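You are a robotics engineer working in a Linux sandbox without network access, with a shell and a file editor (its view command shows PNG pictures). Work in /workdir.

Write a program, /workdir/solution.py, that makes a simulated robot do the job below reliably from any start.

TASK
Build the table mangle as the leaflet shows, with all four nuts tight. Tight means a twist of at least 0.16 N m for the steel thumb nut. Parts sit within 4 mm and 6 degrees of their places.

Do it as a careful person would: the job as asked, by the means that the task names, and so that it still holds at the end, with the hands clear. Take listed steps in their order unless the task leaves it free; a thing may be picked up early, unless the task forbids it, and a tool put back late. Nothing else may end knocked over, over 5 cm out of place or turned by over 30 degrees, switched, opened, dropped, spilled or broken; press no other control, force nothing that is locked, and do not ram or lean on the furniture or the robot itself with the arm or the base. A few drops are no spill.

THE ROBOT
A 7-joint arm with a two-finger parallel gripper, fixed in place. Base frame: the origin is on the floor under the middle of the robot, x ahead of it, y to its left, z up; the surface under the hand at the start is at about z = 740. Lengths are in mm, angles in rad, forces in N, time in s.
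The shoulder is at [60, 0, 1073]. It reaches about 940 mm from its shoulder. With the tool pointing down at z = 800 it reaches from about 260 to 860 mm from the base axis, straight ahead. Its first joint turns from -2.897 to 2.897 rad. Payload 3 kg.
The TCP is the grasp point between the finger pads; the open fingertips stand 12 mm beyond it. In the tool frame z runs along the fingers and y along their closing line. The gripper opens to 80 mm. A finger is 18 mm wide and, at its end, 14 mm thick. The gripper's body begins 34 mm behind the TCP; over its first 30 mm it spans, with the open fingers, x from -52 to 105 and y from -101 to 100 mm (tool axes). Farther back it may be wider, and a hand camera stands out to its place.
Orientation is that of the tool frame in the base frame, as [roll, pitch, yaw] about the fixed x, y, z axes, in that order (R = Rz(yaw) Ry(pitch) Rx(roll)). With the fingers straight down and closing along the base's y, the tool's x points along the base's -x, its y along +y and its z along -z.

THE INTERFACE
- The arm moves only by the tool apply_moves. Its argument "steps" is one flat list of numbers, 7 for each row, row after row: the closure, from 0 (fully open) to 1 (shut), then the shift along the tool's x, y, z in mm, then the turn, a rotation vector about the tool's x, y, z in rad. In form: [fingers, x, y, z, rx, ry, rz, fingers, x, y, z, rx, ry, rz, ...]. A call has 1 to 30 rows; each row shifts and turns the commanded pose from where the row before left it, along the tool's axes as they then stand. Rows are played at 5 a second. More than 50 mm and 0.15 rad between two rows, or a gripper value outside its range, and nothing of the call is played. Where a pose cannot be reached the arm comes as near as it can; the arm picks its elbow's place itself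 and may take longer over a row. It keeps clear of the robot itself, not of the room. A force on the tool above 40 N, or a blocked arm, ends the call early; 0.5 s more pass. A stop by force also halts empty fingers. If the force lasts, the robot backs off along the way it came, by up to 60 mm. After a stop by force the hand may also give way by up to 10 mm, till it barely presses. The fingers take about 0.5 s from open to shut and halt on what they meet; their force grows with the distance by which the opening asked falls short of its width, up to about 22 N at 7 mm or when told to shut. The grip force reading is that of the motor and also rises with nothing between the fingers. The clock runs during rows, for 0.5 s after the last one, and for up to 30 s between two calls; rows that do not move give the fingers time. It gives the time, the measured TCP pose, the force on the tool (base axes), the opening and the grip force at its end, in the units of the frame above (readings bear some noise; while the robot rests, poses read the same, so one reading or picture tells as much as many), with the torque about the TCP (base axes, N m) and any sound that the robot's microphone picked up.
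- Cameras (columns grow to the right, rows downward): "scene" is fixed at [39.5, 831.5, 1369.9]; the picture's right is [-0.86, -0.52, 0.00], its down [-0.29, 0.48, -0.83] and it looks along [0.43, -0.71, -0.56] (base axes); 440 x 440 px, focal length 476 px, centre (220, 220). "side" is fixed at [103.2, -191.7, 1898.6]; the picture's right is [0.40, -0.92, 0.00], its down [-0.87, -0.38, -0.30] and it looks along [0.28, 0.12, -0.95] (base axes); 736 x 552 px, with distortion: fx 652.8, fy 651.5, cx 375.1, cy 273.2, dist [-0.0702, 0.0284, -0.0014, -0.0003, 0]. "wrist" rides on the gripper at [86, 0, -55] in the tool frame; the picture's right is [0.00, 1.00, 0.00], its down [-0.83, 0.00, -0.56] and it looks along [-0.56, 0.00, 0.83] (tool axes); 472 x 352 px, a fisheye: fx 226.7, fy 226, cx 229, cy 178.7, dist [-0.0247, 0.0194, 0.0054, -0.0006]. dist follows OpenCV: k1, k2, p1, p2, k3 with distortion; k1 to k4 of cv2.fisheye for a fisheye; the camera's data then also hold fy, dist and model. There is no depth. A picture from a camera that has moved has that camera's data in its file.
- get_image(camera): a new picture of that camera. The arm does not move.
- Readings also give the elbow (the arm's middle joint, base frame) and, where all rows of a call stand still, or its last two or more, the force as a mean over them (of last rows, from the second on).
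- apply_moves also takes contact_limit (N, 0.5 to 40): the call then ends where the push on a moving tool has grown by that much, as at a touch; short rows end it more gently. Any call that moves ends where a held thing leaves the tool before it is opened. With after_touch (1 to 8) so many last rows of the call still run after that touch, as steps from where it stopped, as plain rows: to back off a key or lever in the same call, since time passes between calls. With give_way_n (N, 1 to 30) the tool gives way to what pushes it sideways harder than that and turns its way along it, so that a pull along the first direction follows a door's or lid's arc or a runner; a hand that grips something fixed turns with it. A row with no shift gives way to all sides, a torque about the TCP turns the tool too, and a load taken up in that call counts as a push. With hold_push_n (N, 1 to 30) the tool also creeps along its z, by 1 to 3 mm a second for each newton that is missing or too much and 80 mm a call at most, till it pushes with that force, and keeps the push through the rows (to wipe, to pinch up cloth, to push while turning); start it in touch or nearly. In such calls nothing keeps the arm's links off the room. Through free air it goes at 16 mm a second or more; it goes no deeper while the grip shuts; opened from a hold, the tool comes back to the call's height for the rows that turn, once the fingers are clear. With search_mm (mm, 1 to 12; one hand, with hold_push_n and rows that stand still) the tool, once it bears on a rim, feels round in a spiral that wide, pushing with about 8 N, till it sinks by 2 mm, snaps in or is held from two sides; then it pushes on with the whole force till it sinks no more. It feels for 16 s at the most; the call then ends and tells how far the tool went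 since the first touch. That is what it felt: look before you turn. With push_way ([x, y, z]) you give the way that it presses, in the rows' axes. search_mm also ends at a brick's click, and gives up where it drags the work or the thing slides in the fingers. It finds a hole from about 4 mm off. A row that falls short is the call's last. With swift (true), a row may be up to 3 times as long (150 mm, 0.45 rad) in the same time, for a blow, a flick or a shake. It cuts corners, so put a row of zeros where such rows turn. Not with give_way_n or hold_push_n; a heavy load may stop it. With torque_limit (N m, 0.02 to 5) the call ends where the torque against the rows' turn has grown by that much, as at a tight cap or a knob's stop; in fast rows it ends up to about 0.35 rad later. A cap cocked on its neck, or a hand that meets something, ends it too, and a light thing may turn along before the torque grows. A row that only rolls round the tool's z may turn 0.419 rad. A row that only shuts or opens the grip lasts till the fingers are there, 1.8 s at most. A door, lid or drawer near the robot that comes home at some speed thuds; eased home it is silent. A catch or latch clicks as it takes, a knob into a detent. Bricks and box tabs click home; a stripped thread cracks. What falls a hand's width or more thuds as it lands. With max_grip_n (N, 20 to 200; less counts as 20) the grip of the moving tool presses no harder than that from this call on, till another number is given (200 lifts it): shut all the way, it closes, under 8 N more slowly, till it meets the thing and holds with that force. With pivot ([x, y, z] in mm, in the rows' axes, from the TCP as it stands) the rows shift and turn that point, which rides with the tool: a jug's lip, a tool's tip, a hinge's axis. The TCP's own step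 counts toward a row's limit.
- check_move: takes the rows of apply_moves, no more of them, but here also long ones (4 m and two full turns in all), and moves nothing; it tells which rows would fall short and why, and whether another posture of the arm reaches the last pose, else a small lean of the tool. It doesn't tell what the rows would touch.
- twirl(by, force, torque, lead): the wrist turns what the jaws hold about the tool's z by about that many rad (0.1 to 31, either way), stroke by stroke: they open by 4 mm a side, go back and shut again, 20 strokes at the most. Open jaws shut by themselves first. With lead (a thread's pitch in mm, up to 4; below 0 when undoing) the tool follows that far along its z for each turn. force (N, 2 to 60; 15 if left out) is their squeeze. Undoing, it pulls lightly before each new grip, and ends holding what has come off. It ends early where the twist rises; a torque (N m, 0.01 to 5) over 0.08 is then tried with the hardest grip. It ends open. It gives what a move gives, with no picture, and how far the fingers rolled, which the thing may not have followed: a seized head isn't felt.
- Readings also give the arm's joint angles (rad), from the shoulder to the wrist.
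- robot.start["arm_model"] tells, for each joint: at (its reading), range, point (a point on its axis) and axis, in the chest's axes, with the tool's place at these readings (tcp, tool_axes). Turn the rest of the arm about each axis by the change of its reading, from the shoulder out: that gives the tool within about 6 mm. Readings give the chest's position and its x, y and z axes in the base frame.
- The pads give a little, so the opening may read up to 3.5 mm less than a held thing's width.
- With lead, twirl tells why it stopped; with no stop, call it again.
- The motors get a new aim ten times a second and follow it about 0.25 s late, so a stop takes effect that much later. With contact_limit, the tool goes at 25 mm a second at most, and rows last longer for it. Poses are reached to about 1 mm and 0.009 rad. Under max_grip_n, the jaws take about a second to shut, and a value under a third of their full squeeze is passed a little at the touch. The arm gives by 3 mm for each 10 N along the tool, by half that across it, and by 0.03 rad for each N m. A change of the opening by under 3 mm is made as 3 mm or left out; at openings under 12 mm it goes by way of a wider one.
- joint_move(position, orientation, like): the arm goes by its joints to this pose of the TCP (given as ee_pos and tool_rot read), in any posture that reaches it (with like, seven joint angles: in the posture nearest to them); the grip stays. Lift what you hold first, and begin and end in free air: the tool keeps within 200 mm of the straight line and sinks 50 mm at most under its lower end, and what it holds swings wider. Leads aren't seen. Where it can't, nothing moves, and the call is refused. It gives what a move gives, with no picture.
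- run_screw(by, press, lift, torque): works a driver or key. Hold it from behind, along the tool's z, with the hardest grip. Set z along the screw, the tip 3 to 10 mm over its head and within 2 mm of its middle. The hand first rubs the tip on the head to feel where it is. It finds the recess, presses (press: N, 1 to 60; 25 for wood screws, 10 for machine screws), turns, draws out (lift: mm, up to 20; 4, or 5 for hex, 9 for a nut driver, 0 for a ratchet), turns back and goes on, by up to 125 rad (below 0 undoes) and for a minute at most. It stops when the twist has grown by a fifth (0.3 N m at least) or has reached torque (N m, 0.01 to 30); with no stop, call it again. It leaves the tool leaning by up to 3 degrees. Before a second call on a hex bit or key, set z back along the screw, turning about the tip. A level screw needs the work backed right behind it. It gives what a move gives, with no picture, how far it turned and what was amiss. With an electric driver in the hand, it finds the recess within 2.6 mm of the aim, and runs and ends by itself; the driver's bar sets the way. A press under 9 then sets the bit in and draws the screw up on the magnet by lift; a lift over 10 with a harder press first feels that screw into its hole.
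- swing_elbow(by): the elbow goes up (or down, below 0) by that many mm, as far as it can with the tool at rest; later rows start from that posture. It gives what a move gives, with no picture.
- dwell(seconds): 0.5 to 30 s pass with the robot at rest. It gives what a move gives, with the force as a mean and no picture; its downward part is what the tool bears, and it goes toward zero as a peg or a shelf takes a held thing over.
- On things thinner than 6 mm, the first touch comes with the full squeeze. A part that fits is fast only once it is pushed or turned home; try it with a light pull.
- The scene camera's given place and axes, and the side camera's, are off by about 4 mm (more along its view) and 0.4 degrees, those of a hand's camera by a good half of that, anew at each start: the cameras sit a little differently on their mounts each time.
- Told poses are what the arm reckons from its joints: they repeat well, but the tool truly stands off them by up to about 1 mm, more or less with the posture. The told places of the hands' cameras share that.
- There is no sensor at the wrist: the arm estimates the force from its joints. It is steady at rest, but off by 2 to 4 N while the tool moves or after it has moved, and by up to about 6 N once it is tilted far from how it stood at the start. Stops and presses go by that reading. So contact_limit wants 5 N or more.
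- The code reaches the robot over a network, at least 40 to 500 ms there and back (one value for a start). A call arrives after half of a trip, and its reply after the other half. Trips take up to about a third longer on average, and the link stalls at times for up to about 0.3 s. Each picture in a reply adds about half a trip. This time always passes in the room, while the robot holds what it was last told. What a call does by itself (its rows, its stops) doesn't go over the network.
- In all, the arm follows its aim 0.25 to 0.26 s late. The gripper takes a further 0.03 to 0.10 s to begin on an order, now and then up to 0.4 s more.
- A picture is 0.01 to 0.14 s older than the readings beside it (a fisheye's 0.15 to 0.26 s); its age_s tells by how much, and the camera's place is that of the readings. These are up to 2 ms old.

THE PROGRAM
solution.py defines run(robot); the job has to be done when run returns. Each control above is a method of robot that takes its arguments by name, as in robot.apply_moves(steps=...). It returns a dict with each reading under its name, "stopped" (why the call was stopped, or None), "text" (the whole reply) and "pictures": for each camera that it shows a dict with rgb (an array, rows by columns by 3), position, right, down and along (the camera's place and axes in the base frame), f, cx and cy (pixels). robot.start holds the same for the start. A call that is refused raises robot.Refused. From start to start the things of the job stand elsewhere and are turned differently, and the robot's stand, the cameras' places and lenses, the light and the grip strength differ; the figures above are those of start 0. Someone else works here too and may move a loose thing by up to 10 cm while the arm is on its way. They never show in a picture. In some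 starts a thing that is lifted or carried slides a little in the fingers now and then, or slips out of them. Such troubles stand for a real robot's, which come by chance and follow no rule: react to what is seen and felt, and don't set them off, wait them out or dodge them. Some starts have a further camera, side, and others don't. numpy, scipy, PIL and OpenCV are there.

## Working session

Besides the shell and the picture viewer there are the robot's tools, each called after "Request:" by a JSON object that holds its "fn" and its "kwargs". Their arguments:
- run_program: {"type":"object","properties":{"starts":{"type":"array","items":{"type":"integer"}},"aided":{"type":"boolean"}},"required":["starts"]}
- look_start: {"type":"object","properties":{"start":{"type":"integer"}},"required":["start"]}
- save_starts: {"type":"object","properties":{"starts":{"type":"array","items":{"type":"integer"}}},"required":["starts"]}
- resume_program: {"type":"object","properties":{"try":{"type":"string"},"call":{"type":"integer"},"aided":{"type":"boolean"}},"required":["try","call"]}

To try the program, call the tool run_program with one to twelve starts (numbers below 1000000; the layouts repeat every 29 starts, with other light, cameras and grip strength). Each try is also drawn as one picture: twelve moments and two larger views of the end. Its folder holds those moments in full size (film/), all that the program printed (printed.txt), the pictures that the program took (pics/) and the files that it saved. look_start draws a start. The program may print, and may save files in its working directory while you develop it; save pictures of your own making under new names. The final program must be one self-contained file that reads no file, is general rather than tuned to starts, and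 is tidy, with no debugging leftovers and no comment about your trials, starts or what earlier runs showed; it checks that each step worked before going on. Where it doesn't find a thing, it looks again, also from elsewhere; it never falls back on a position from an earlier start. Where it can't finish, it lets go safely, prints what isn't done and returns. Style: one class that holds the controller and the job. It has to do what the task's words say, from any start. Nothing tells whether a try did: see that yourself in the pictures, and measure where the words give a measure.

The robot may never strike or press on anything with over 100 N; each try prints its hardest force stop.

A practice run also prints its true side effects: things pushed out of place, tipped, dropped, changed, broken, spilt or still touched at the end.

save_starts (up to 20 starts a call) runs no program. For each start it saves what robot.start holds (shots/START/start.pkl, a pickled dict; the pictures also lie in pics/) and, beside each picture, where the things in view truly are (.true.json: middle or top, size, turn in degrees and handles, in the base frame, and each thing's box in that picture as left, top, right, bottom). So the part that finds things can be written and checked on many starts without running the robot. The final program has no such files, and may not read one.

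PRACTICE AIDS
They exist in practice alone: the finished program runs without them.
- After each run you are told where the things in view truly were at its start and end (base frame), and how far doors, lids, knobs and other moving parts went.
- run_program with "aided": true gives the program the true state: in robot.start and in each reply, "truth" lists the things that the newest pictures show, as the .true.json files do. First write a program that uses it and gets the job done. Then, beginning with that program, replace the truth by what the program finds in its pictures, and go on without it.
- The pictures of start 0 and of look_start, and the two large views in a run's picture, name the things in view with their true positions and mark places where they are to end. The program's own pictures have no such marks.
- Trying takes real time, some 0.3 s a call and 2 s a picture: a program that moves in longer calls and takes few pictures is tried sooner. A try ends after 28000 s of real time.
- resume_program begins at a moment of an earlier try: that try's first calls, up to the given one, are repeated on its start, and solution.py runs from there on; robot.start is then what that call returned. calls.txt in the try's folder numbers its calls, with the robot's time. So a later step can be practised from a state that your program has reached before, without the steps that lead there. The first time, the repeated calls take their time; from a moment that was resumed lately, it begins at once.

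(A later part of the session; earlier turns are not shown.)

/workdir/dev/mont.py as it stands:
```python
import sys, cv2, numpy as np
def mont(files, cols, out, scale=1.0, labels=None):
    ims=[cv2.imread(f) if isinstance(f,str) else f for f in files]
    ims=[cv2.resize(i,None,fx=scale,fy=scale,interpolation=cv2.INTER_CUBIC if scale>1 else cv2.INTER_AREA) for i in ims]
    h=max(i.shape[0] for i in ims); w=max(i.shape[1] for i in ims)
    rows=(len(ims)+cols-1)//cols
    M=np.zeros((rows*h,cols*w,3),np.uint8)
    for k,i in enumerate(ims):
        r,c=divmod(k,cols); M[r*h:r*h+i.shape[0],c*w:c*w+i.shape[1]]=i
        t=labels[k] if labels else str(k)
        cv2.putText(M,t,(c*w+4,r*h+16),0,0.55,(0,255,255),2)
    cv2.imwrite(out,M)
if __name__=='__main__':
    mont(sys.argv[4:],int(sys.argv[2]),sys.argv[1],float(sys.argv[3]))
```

View /workdir/view/m.png

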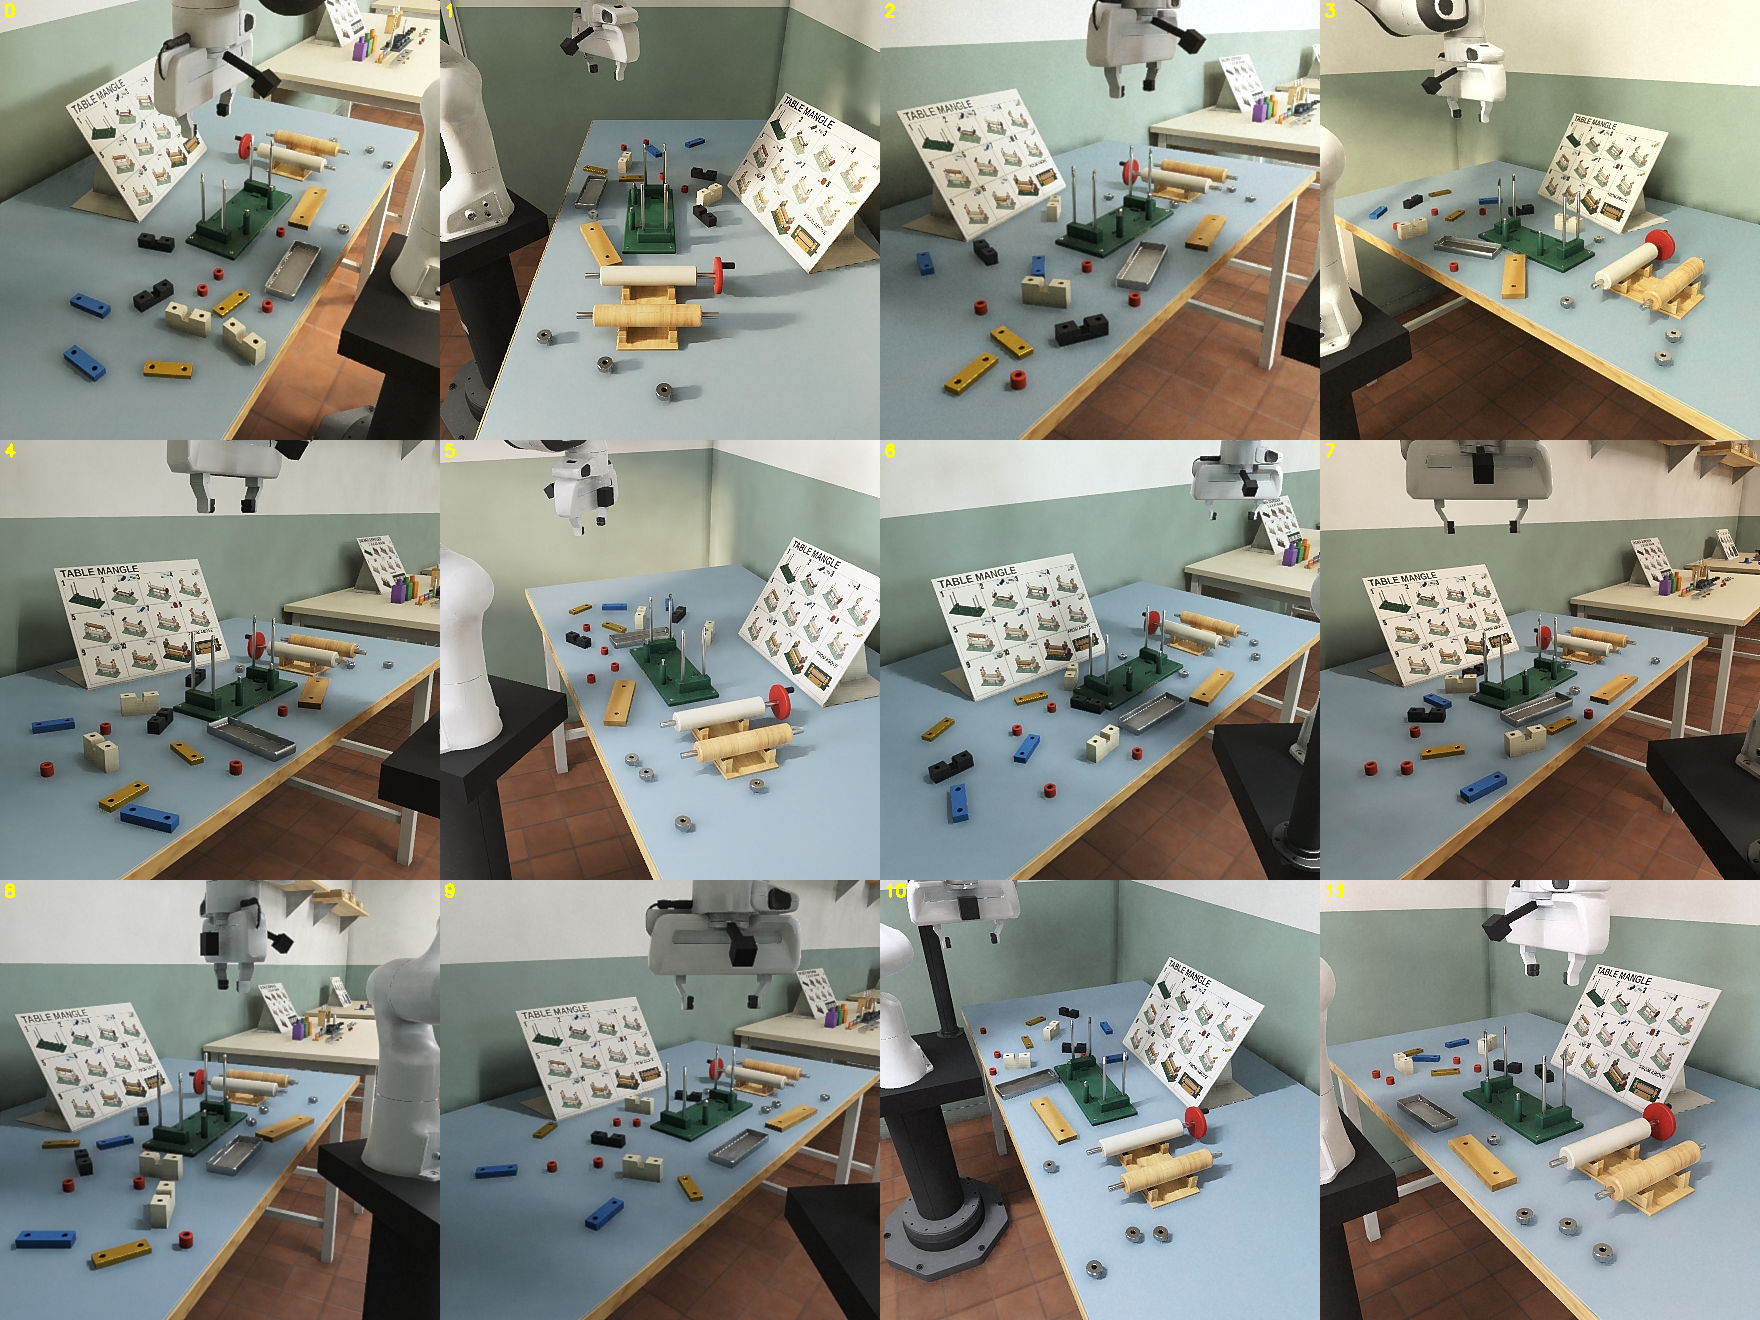

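View /workdir/view/m2.png

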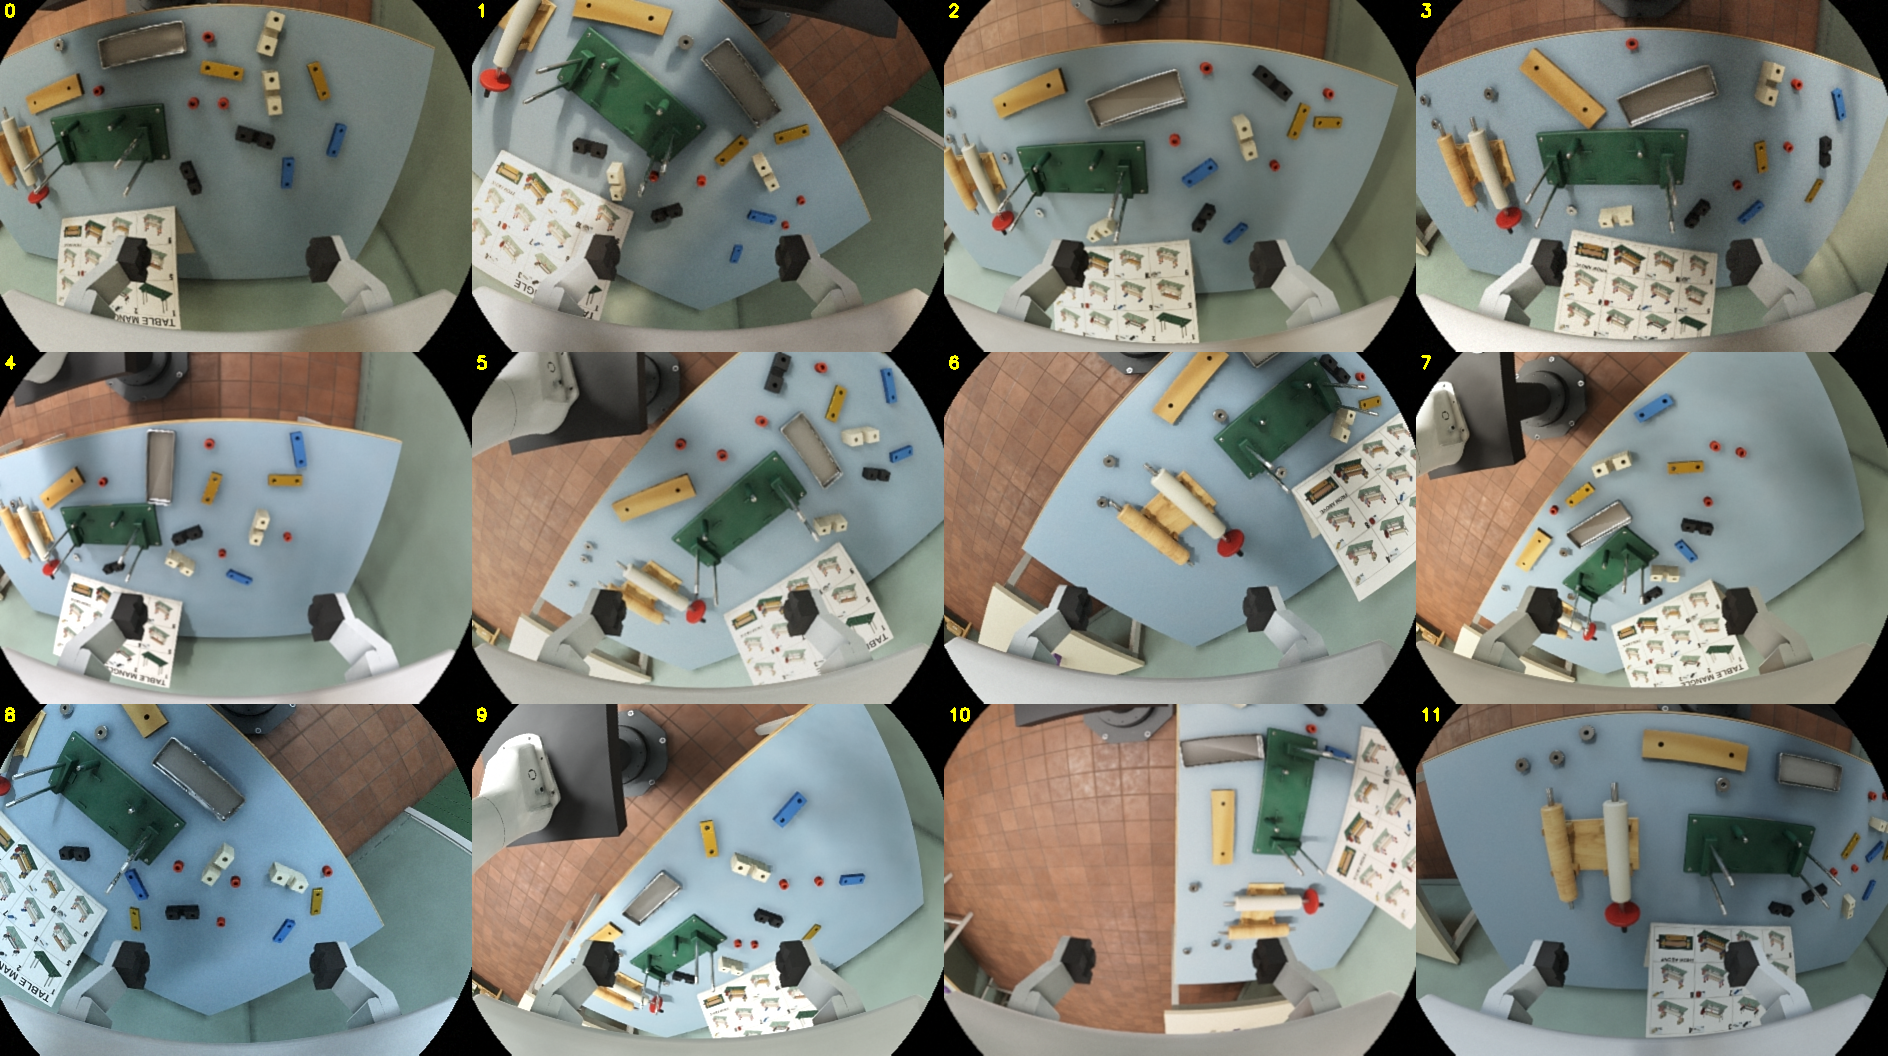

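View /workdir/view/m3.png

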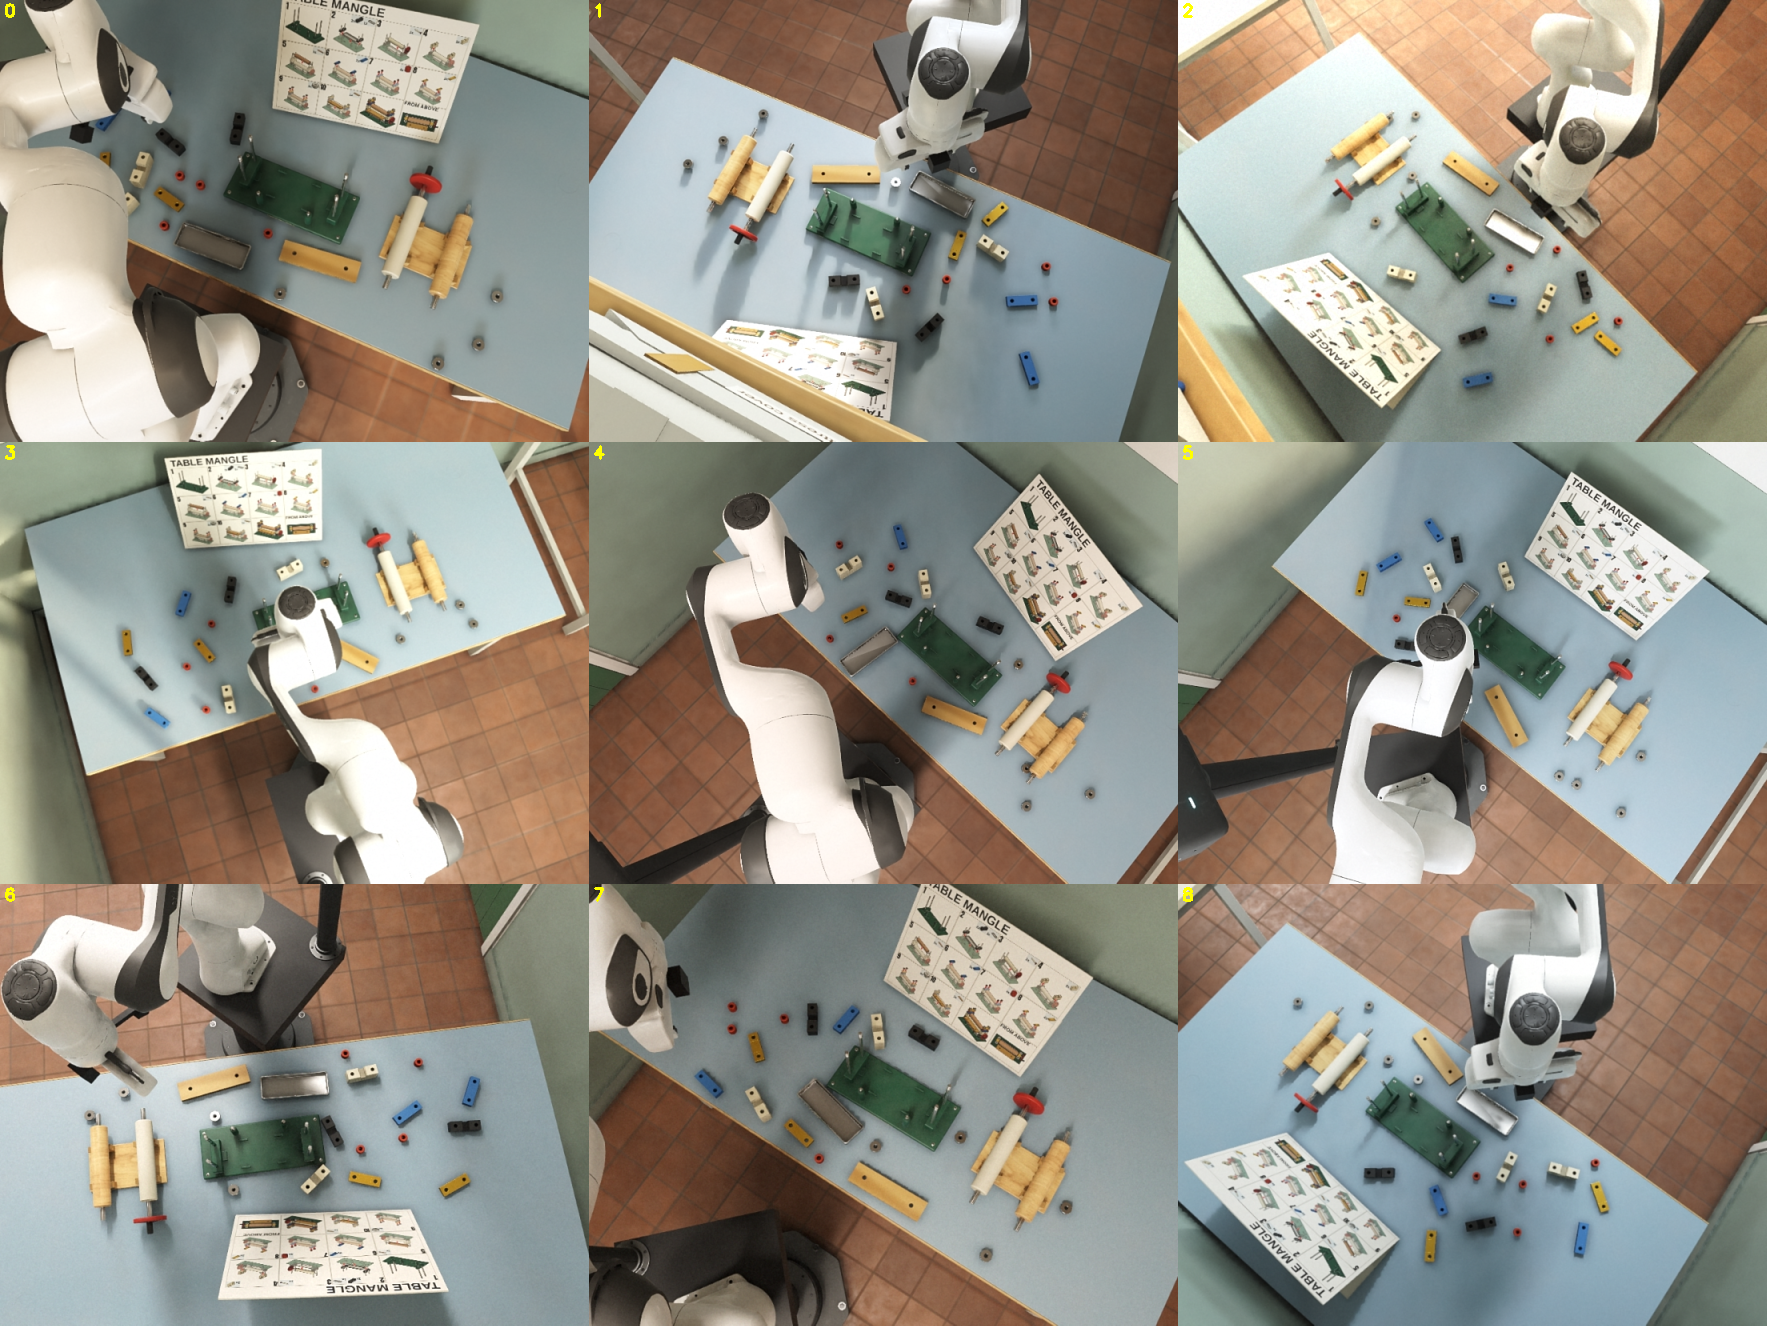

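```bash
cd /workdir; cat > dev/tab.py <<'E'
import json,glob,pickle,numpy as np,collections
allp=collections.defaultdict(list)
for s in range(29):
    d=pickle.load(open(f'shots/{s}/start.pkl','rb'))
    th={}
    for f in glob.glob(f'shots/{s}/pics/*.true.json'):
        for t in json.load(open(f))['things']:
            th[(t['name'],tuple(t['centre']))]=t
    for t in th.values(): allp[t['name']].append(t['centre']+[t['yaw']]+t['size']+t['foot_top_z'])
    cr=[t for t in th.values() if 'roller' in t['name']]
    p=d['pictures']['wrist']
    print(s,len(th),list(d['pictures']),d['ee_pos'],round(d['tool_rot'][2],2),[ (t['centre'],t['yaw']) for t in cr], p['f'],p['cx'],p['cy'], d['chest position'])
np.set_printoptions(suppress=True,linewidth=200)
for k,v in allp.items():
    v=np.array(v); print(k,len(v),v.min(0),v.max(0), np.hypot(v[:,0],v[:,1]).min().round(),np.hypot(v[:,0],v[:,1]).max().round())
E
python3 dev/tab.py
```

```text
0 16 ['scene', 'wrist', 'side'] [399.7, 274.9, 1105.7] 3.14 [([506.0, -276.0, 784.0], -90.0), ([484.0, -386.0, 784.0], -90.0)] 226.7 229.0 178.7 [0.1, -0.0, 1072.9]
1 16 ['scene', 'wrist', 'side'] [333.0, -204.4, 1095.3] -3.14 [([162.0, -553.0, 784.0], -135.0), ([69.0, -615.0, 784.0], -135.0)] 226.7 229.0 178.7 [-0.1, -0.0, 1073.0]
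2 16 ['scene', 'wrist', 'side'] [426.0, 248.8, 1081.2] -3.14 [([606.0, -226.0, 784.0], -90.0), ([584.0, -336.0, 784.0], -90.0)] 226.7 229.0 178.7 [-0.2, -0.0, 1072.9]
3 16 ['scene', 'wrist', 'side'] [451.5, 19.1, 1084.3] -3.14 [([606.0, -326.0, 784.0], -90.0), ([584.0, -436.0, 784.0], -90.0)] 226.7 229.0 178.7 [-0.0, -0.0, 1073.1]
4 16 ['scene', 'wrist', 'side'] [321.7, 424.8, 1149.0] 3.14 [([556.0, -176.0, 784.0], -90.0), ([534.0, -286.0, 784.0], -90.0)] 226.7 229.0 178.7 [-0.1, 0.0, 1072.9]
5 16 ['scene', 'wrist', 'side'] [180.2, 334.0, 1110.8] -3.14 [([553.0, 233.0, 784.0], -45.0), ([615.0, 140.0, 784.0], -45.0)] 226.7 229.0 178.7 [0.1, 0.1, 1072.9]
6 16 ['scene', 'wrist', 'side'] [441.1, 143.1, 1140.6] -3.14 [([588.0, 198.0, 784.0], -45.0), ([651.0, 105.0, 784.0], -45.0)] 226.7 229.0 178.7 [-0.1, -0.1, 1073.2]
7 16 ['scene', 'wrist', 'side'] [118.9, 520.7, 1148.2] -3.14 [([694.0, 233.0, 784.0], -45.0), ([757.0, 140.0, 784.0], -45.0)] 226.7 229.0 178.7 [-0.1, -0.0, 1073.1]
8 16 ['scene', 'wrist', 'side'] [386.8, -76.8, 1085.2] 3.14 [([198.0, -518.0, 784.0], -135.0), ([105.0, -580.0, 784.0], -135.0)] 226.7 229.0 178.7 [-0.1, -0.1, 1073.0]
9 16 ['scene', 'wrist', 'side'] [82.8, 379.5, 1098.8] 3.14 [([730.0, 127.0, 784.0], -45.0), ([792.0, 34.0, 784.0], -45.0)] 226.7 229.0 178.7 [0.0, -0.1, 1072.9]
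10 16 ['scene', 'wrist', 'side'] [348.7, 226.5, 1161.9] 3.14 [([626.0, 506.0, 784.0], 0.0), ([736.0, 484.0, 784.0], 0.0)] 226.7 229.0 178.7 [0.0, 0.0, 1073.1]
11 16 ['scene', 'wrist', 'side'] [388.8, -277.7, 1084.5] -3.14 [([506.0, -326.0, 784.0], -90.0), ([484.0, -436.0, 784.0], -90.0)] 226.7 229.0 178.7 [0.0, 0.1, 1073.2]
12 16 ['scene', 'wrist', 'side'] [422.1, -63.2, 1100.6] 3.14 [([556.0, -176.0, 784.0], -90.0), ([534.0, -286.0, 784.0], -90.0)] 226.7 229.0 178.7 [0.0, 0.0, 1072.8]
13 16 ['scene', 'wrist', 'side'] [399.7, 93.4, 1149.8] 3.14 [([556.0, -126.0, 784.0], -90.0), ([534.0, -236.0, 784.0], -90.0)] 226.7 229.0 178.7 [0.0, -0.1, 1073.1]
14 16 ['scene', 'wrist', 'side'] [113.8, 418.2, 1074.5] 3.14 [([730.0, 127.0, 784.0], -45.0), ([792.0, 34.0, 784.0], -45.0)] 226.7 229.0 178.7 [-0.1, -0.0, 1073.0]
15 16 ['scene', 'wrist', 'side'] [425.6, 169.2, 1104.6] 3.14 [([659.0, 127.0, 784.0], -45.0), ([721.0, 34.0, 784.0], -45.0)] 226.7 229.0 178.7 [0.0, 0.1, 1073.1]
16 16 ['scene', 'wrist', 'side'] [73.2, 536.6, 1116.4] 3.14 [([588.0, 198.0, 784.0], -45.0), ([651.0, 105.0, 784.0], -45.0)] 226.7 229.0 178.7 [-0.0, 0.0, 1072.9]
17 16 ['scene', 'wrist', 'side'] [381.3, -148.4, 1152.6] -3.14 [([556.0, -226.0, 784.0], -90.0), ([534.0, -336.0, 784.0], -90.0)] 226.7 229.0 178.7 [0.1, 0.1, 1073.1]
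18 16 ['scene', 'wrist', 'side'] [364.4, 110.8, 1121.6] 3.14 [([730.0, 198.0, 784.0], -45.0), ([792.0, 105.0, 784.0], -45.0)] 226.7 229.0 178.7 [-0.1, -0.1, 1072.9]
19 16 ['scene', 'wrist', 'side'] [69.5, 529.1, 1158.5] -3.14 [([588.0, 339.0, 784.0], -45.0), ([651.0, 246.0, 784.0], -45.0)] 226.7 229.0 178.7 [0.0, 0.1, 1073.2]
20 16 ['scene', 'wrist', 'side'] [375.5, 307.4, 1072.3] -3.14 [([730.0, 269.0, 784.0], -45.0), ([792.0, 175.0, 784.0], -45.0)] 226.7 229.0 178.7 [-0.0, -0.2, 1073.0]
21 16 ['scene', 'wrist', 'side'] [465.9, 135.4, 1060.6] -3.14 [([556.0, -226.0, 784.0], -90.0), ([534.0, -336.0, 784.0], -90.0)] 226.7 229.0 178.7 [0.1, -0.1, 1073.0]
22 16 ['scene', 'wrist', 'side'] [443.1, 260.2, 1089.0] 3.14 [([553.0, 233.0, 784.0], -45.0), ([615.0, 140.0, 784.0], -45.0)] 226.7 229.0 178.7 [0.0, 0.1, 1073.0]
23 16 ['scene', 'wrist', 'side'] [455.5, 80.7, 1060.4] -3.14 [([706.0, -326.0, 784.0], -90.0), ([684.0, -436.0, 784.0], -90.0)] 226.7 229.0 178.7 [0.1, 0.1, 1073.1]
24 16 ['scene', 'wrist', 'side'] [392.9, 120.6, 1086.0] 3.14 [([506.0, -326.0, 784.0], -90.0), ([484.0, -436.0, 784.0], -90.0)] 226.7 229.0 178.7 [0.2, 0.1, 1073.0]
25 16 ['scene', 'wrist', 'side'] [288.9, 389.7, 1141.7] -3.14 [([659.0, 198.0, 784.0], -45.0), ([721.0, 105.0, 784.0], -45.0)] 226.7 229.0 178.7 [0.2, -0.0, 1073.1]
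26 16 ['scene', 'wrist', 'side'] [484.9, 265.2, 1124.4] 3.14 [([730.0, 56.0, 784.0], -45.0), ([792.0, -37.0, 784.0], -45.0)] 226.7 229.0 178.7 [0.1, 0.2, 1072.9]
27 16 ['scene', 'wrist', 'side'] [478.1, 82.5, 1106.3] 3.14 [([556.0, -276.0, 784.0], -90.0), ([534.0, -386.0, 784.0], -90.0)] 226.7 229.0 178.7 [-0.1, -0.0, 1072.8]
28 16 ['scene', 'wrist', 'side'] [96.3, -435.8, 1089.8] 3.14 [([233.0, -624.0, 784.0], -135.0), ([140.0, -686.0, 784.0], -135.0)] 226.7 229.0 178.7 [0.0, 0.1, 1073.1]
black bearing 58 [-151. -441.  752. -179.   24.   76.   24.  740.  764.] [834. 819. 752. 173.  24.  76.  24. 740. 764.] 462.0 849.0
cream bearing 58 [ -65. -453.  760. -170.   24.   76.   40.  740.  780.] [751. 821. 760. 176.  24.  76.  40. 740. 780.] 357.0 856.0
pressure pad 58 [ -57. -284.  747. -177.   24.   76.   14.  740.  754.] [836. 818. 747. 168.  24.  76.  14. 740. 754.] 524.0 884.0
brass bridge 58 [-141. -317.  745. -179.   24.   76.   10.  740.  750.] [728. 843. 745. 171.  24.  76.  10. 740. 750.] 370.0 915.0
red buffer 116 [-125. -305.  749. -179.   20.   20.   18.  740.  758.] [680. 833. 749. 174.  20.  20.  18. 740. 758.] 290.0 839.0
crank roller 29 [ 162. -624.  784. -135.   76.   76.  300.  739.  828.] [730. 506. 784.   0.  76.  76. 300. 739. 828.] 555.0 805.0
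plain roller 29 [  69. -686.  784. -135.   40.   40.  256.  760.  807.] [792. 484. 784.   0.  40.  40. 256. 760. 807.] 584.0 881.0
drip pan 29 [ 126. -180.  749. -145.  170.   60.   18.  740.  758.] [534. 556. 749. 135. 170.  60.  18. 740. 758.] 308.0 586.0
feed board 29 [ 174. -367.  747. -178.  180.   48.   14.  740.  754.] [587. 373. 747. 180. 180.  48.  14. 740. 754.] 303.0 641.0
```

```bash
cd /workdir; cat > dev/lib.py <<'E'
import numpy as np, cv2, pickle, os
from scipy.spatial.transform import Rotation as Rot
np.set_printoptions(suppress=True, precision=2, linewidth=180)
def unit(v):
    v=np.asarray(v,float); return v/np.linalg.norm(v)
def Rz(a): return Rot.from_rotvec([0,0,a]).as_matrix()
def down(yaw):
    # tool x along heading yaw, z down
    c,s=np.cos(yaw),np.sin(yaw)
    return np.array([[c,s,0],[s,-c,0],[0,0,-1.]])
class Cam:
    def __init__(s,p):
        s.pos=np.array(p['position'],float); R=np.array([p['right'],p['down'],p['along']],float)
        u,_,vt=np.linalg.svd(R); s.R=u@vt
        s.f=np.array([p['f'],p.get('fy',p['f'])]); s.c=np.array([p['cx'],p['cy']]); s.model=p.get('model'); s.dist=np.array(p.get('dist',[0]*5),float)
        s.rgb=p.get('rgb')
        s.K=np.array([[s.f[0],0,s.c[0]],[0,s.f[1],s.c[1]],[0,0,1]])
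    def proj(s,P):
        P=np.asarray(P,float); q=(P-s.pos)@s.R.T
        if s.model=='fisheye':
            r=np.hypot(q[...,0],q[...,1])+1e-9; t=np.arctan2(r,q[...,2]); k=s.dist
            td=t*(1+k[0]*t**2+k[1]*t**4+k[2]*t**6+k[3]*t**8)
            return q[...,:2]*(td/r)[...,None]*s.f+s.c
        x=q[...,0]/q[...,2]; y=q[...,1]/q[...,2]; k=s.dist; r2=x*x+y*y
        g=1+k[0]*r2+k[1]*r2**2+k[4]*r2**3
        return np.stack([x*g+2*k[2]*x*y+k[3]*(r2+2*x*x),y*g+k[2]*(r2+2*y*y)+2*k[3]*x*y],-1)*s.f+s.c
    def ray(s,uv):
        uv=np.asarray(uv,float); sh=uv.shape[:-1]; u=uv.reshape(-1,2)
        if s.model=='fisheye':
            m=(u-s.c)/s.f; td=np.hypot(m[:,0],m[:,1])+1e-12; t=td.copy(); k=s.dist
            for _ in range(8): t=td/(1+k[0]*t**2+k[1]*t**4+k[2]*t**6+k[3]*t**8)
            d=np.c_[m/td[:,None]*np.sin(t)[:,None],np.cos(t)]
        else:
            m=cv2.undistortPoints(u[:,None,:],s.K,s.dist)[:,0]; d=np.c_[m,np.ones(len(m))]; d/=np.linalg.norm(d,axis=1)[:,None]
        return (d@s.R).reshape(sh+(3,))
    def hit(s,uv,z):
        d=s.ray(uv); return s.pos+d*((z-s.pos[2])/d[...,2])[...,None]
def tri(cams,uvs):
    A=np.zeros((3,3)); b=np.zeros(3)
    for c,uv in zip(cams,uvs):
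        d=c.ray(uv); M=np.eye(3)-np.outer(d,d); A+=M; b+=M@c.pos
    return np.linalg.solve(A,b)
class Arm:
    def __init__(s,robot):
        s.r=robot; s.last=robot.start; s.p=np.array(robot.start['ee_pos'],float); s.R=Rot.from_euler('xyz',robot.start['tool_rot']).as_matrix(); s.g=1-robot.start['gripper_width']/80; s.n=0; s.log=[]
    def meas(s): return np.array(s.last['ee_pos'],float),Rot.from_euler('xyz',s.last['tool_rot']).as_matrix()
    def rows(s,p,R,step=45,turn=0.14,g=None):
        p=np.array(p,float); rv=Rot.from_matrix(s.R.T@R).as_rotvec(); n=int(max(1,np.ceil(np.linalg.norm(p-s.p)/step),np.ceil(np.linalg.norm(rv)/turn)))
        out=[]; Rc=s.R
        for i in range(n):
            out.append([s.g if g is None else g,*(Rc.T@(p-s.p)/n),*(rv/n)]); Rc=Rc@Rot.from_rotvec(rv/n).as_matrix()
        return out
    def go(s,p,R=None,step=45,turn=0.14,g=None,still=0,**kw):
        R=s.R if R is None else R
        if g is not None: s.g=g
        rows=s.rows(p,R,step,turn)+[[s.g,0,0,0,0,0,0]]*still
        for i in range(0,len(rows),30):
            s.last=s.r.apply_moves(steps=[float(x) for r in rows[i:i+30] for x in r],**kw)
            if s.last['stopped']: break
        s.p,s.R=np.array(p,float),R
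        if s.last['stopped']: s.p,s.R=s.meas()
        return s.last
    def pic(s,cam='wrist',tag=''):
        r=s.r.get_image(camera=cam); s.log.append(dict(tag=tag,pic=r['pictures'][cam],ee_pos=r.get('ee_pos'),tool_rot=r.get('tool_rot'),truth=r.get('truth'))); return r
    def save(s,name='log.pkl'): pickle.dump(s.log,open(name,'wb'))
E
python3 - <<'E'
import sys; sys.path.insert(0,'/workdir/dev')
from lib import *
d=pickle.load(open('/workdir/shots/0/start.pkl','rb'))
C={k:Cam(v) for k,v in d['pictures'].items()}
print('BL',tri([C['scene'],C['side']],[(137,222),(341,135)]))
print('TL',tri([C['scene'],C['wrist']],[(66,102),(181,329)]))
print('BR',C['side'].hit((549,179),742), C['wrist'].hit((62,218),742), C['wrist'].hit((175,206),742))
for uv in [(309,191),(450,243),(424,303),(277,247)]: print(C['side'].hit(uv,750))
E
```

```text
BL [683.74 138.2  737.61]
TL [ 811.31  172.45 1013.2 ]
BR [ 757.23 -277.17  742.  ] [ 758.29 -276.85  742.  ] [682.04 141.09 742.  ]
[540.96 139.85 750.  ]
[ 550.77 -148.6   750.  ]
[ 423.17 -148.42  750.  ]
[412.92 145.22 750.  ]
```

```bash
cd /workdir; cat > solution.py <<'E'
import sys; sys.path.insert(0,'/workdir/dev')
from lib import *
def run(robot):
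    a=Arm(robot)
    BL=np.array([683,139,740.]); BR=np.array([757,-277,740.]); TL=np.array([811,172,1013.])
    ex=unit(BR-BL); ey=unit(TL-BL); n=np.cross(ex,ey)
    yaw=np.arctan2(n[1],n[0])
    R=down(yaw)@Rot.from_rotvec([0,-np.radians(20),0]).as_matrix()
    print(R)
    al=R@np.array([-.56,0,.83])
    for row,v in enumerate([225,140,55]):
        us=[60,160,260,360]
        for u in (us if row%2==0 else us[::-1]):
            t=BL+ex*u+ey*(v-15)
            cam=t-al*165
            r=a.go(cam-R@np.array([86,0,-55.]),R,still=2)
            print(r['stopped'],r['ee_pos'])
            a.pic(tag=f'{row}_{u}')
    print(r['text'])
    print(a.pic()['text'])
    a.save()
E
```

```text
(no output)
```

Request:
{"fn": "run_program", "kwargs": {"starts": [0], "aided": true}}

```text
start 0: the program ran to its end; ended at 31 s after 25 calls; force stops 0; side effects: none; picture: runs/003_start0/film.png
truly, at the start (base frame, mm): black bearing middle [589.0, 192.0, 752.0], turned -75.0 degrees; black bearing middle [492.0, 327.0, 752.0], turned -17.0 degrees; cream bearing middle [396.0, 352.0, 760.0], turned 100.0 degrees; cream bearing middle [290.0, 344.0, 760.0], turned 75.0 degrees; pressure pad middle [494.0, 507.0, 747.0], turned -97.0 degrees; pressure pad middle [579.0, 405.0, 747.0], turned -86.0 degrees; brass bridge middle [371.0, 447.0, 745.0], turned 117.0 degrees; brass bridge middle [360.0, 263.0, 745.0], turned -12.0 degrees; red buffer middle [421.0, 209.0, 749.0], turned 2.0 degrees; red buffer middle [423.0, 265.0, 749.0], turned -19.0 degrees; red buffer middle [376.0, 12.0, 749.0], turned 0.0 degrees; red buffer middle [297.0, 240.0, 749.0], turned -108.0 degrees; crank roller middle [506.0, -276.0, 784.0], turned -90.0 degrees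; plain roller middle [484.0, -386.0, 784.0], turned -90.0 degrees; drip pan middle [299.0, 116.0, 749.0], turned -86.0 degrees; feed board middle [365.0, -122.0, 747.0], turned -84.0 degrees
truly, at the end (base frame, mm): black bearing middle [589.0, 192.0, 752.0], turned -75.0 degrees; black bearing middle [492.0, 327.0, 752.0], turned -17.0 degrees; cream bearing middle [396.0, 352.0, 760.0], turned 100.0 degrees; cream bearing middle [290.0, 344.0, 760.0], turned 75.0 degrees; pressure pad middle [494.0, 507.0, 747.0], turned -97.0 degrees; pressure pad middle [579.0, 405.0, 747.0], turned -86.0 degrees; brass bridge middle [371.0, 447.0, 745.0], turned 117.0 degrees; brass bridge middle [360.0, 263.0, 745.0], turned -12.0 degrees; red buffer middle [421.0, 209.0, 749.0], turned 2.0 degrees; red buffer middle [423.0, 265.0, 749.0], turned -19.0 degrees; red buffer middle [376.0, 12.0, 749.0], turned 0.0 degrees; red buffer middle [297.0, 240.0, 749.0], turned -108.0 degrees; crank roller middle [506.0, -276.0, 784.0], turned -90.0 degrees; plain roller middle [484.0, -386.0, 784.0], turned -90.0 degrees; drip pan middle [299.0, 116.0, 749.0], turned -86.0 degrees; feed board middle [365.0, -122.0, 747.0], turned -84.0 degrees
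[[-0.93 -0.18  0.34]
 [-0.16  0.98  0.06]
 [-0.34  0.   -0.94]]
None [748.5, 96.3, 1004.1]
None [766.0, -2.0, 1003.4]
None [783.7, -100.6, 1003.9]
None [800.9, -198.9, 1004.7]
None [765.4, -207.7, 927.7]
None [747.8, -109.5, 927.5]
None [730.1, -11.2, 927.8]
None [712.7, 87.0, 927.7]
None [676.8, 77.8, 851.2]
None [694.5, -20.5, 851.2]
None [711.7, -118.6, 850.8]
None [729.5, -217.6, 851.1]
clock: 29.5
ee_pos: [729.5, -217.6, 851.1]
tool_rot: [3.141, 0.349, -2.965]
wrist_force: [0.0, 0.2, -0.5]
mean force: [-0.11, 0.23, -0.55]
wrist_torque: [0.24, 0.07, -0.02]
gripper_width: 80.0
grasp_force: 0.0
joint angles: [-0.333, 0.654, 0.021, 1.813, 0.401, 0.394, -0.845]
elbow: [303.8, -82.9, 1274.0]
joints allow a turn about the tool's z of: [3.316, -3.665]
chest position: [0.1, -0.0, 1072.9]
chest axes: [[1.0, -0.0001, 0.0], [0.0001, 1.0, 0.0], [0.0, 0.0, 1.0]]
taken
```

```bash
cd /workdir; ls runs/003_start0 runs/003_start0/pics | head -70; cat runs/003_start0/calls.txt | head -5; cat > dev/leaf.py <<'E'
import sys; sys.path.insert(0,'/workdir/dev')
from lib import *
from mont import mont
L=pickle.load(open('runs/003_start0/log.pkl','rb'))
BL=np.array([683,139,740.]); BR=np.array([757,-277,740.]); TL=np.array([811,172,1013.])
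ex=unit(BR-BL); ey=unit(TL-BL)
ims={}
for l in L[:12]:
    row,u=map(int,l['tag'].split('_')); v=[225,140,55][row]-3
    c=Cam(l['pic']); g=np.arange(-62,62,0.2); h=np.arange(55,-55,-0.2)
    P=BL+ex*(u+g)[None,:,None]+ey*(v+h)[:,None,None]
    m=c.proj(P).astype(np.float32)
    ims[(row,u)]=cv2.remap(c.rgb[...,::-1].copy(),m[...,0],m[...,1],cv2.INTER_CUBIC)
K=sorted(ims)
mont([ims[k] for k in K[:6]],3,'view/l1.png',labels=['']*6)
mont([ims[k] for k in K[6:]],3,'view/l2.png',labels=['']*6)
print({k:v for k,v in L[0].items() if k!='pic'})
E
python3 dev/leaf.py
```

```text
runs/003_start0:
calls.txt
film
film.png
log.pkl
pics
printed.txt
solution.py

runs/003_start0/pics:
000_scene.json
000_scene.png
000_side.json
000_side.png
000_wrist.json
000_wrist.png
002_wrist.json
002_wrist.png
005_wrist.json
005_wrist.png
007_wrist.json
007_wrist.png
009_wrist.json
009_wrist.png
012_wrist.json
012_wrist.png
014_wrist.json
014_wrist.png
017_wrist.json
017_wrist.png
019_wrist.json
019_wrist.png
021_wrist.json
021_wrist.png
024_wrist.json
024_wrist.png
026_wrist.json
026_wrist.png
029_wrist.json
029_wrist.png
030_wrist.json
030_wrist.png
1 2.9 s apply_moves
2 3.3 s get_image
3 5.5 s apply_moves
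4 5.9 s get_image
5 8.0 s apply_moves
{'tag': '0_60', 'ee_pos': None, 'tool_rot': None, 'truth': [{'name': 'black bearing', 'centre': [589.0, 192.0, 752.0], 'size': [24.0, 76.0, 24.0], 'yaw': -75.0, 'tilt': 0, 'foot_top_z': [740.0, 764.0]}, {'name': 'black bearing', 'centre': [492.0, 327.0, 752.0], 'size': [24.0, 76.0, 24.0], 'yaw': -17.0, 'tilt': 0, 'foot_top_z': [740.0, 764.0]}, {'name': 'cream bearing', 'centre': [396.0, 352.0, 760.0], 'size': [24.0, 76.0, 40.0], 'yaw': 100.0, 'tilt': 0, 'foot_top_z': [740.0, 780.0]}, {'name': 'cream bearing', 'centre': [290.0, 344.0, 760.0], 'size': [24.0, 76.0, 40.0], 'yaw': 75.0, 'tilt': 0, 'foot_top_z': [740.0, 780.0]}, {'name': 'pressure pad', 'centre': [494.0, 507.0, 747.0], 'size': [24.0, 76.0, 14.0], 'yaw': -97.0, 'tilt': 0, 'foot_top_z': [740.0, 754.0]}, {'name': 'pressure pad', 'centre': [579.0, 405.0, 747.0], 'size': [24.0, 76.0, 14.0], 'yaw': -86.0, 'tilt': 0, 'foot_top_z': [740.0, 754.0]}, {'name': 'brass bridge', 'centre': [371.0, 447.0, 745.0], 'size': [24.0, 76.0, 10.0], 'yaw': 117.0, 'tilt': 0, 'foot_top_z': [740.0, 750.0]}, {'name': 'brass bridge', 'centre': [360.0, 263.0, 745.0], 'size': [24.0, 76.0, 10.0], 'yaw': -12.0, 'tilt': 0, 'foot_top_z': [740.0, 750.0]}, {'name': 'red buffer', 'centre': [421.0, 209.0, 749.0], 'size': [20.0, 20.0, 18.0], 'yaw': 2.0, 'tilt': 0, 'foot_top_z': [740.0, 758.0]}, {'name': 'red buffer', 'centre': [423.0, 265.0, 749.0], 'size': [20.0, 20.0, 18.0], 'yaw': -19.0, 'tilt': 0, 'foot_top_z': [740.0, 758.0]}, {'name': 'red buffer', 'centre': [376.0, 12.0, 749.0], 'size': [20.0, 20.0, 18.0], 'yaw': 0.0, 'tilt': 0, 'foot_top_z': [740.0, 758.0]}, {'name': 'red buffer', 'centre': [297.0, 240.0, 749.0], 'size': [20.0, 20.0, 18.0], 'yaw': -108.0, 'tilt': 0, 'foot_top_z': [740.0, 758.0]}, {'name':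 'crank roller', 'centre': [506.0, -276.0, 784.0], 'size': [76.0, 76.0, 300.0], 'yaw': -90.0, 'tilt': 90, 'foot_top_z': [739.0, 828.0]}, {'name': 'plain roller', 'centre': [484.0, -386.0, 784.0], 'size': [40.0, 40.0, 256.0], 'yaw': -90.0, 'tilt': 90, 'foot_top_z': [760.0, 807.0]}, {'name': 'drip pan', 'centre': [299.0, 116.0, 749.0], 'size': [170.0, 60.0, 18.0], 'yaw': -86.0, 'tilt': 0, 'foot_top_z': [740.0, 758.0]}, {'name': 'feed board', 'centre': [365.0, -122.0, 747.0], 'size': [180.0, 48.0, 14.0], 'yaw': -84.0, 'tilt': 0, 'foot_top_z': [740.0, 754.0]}]}
```

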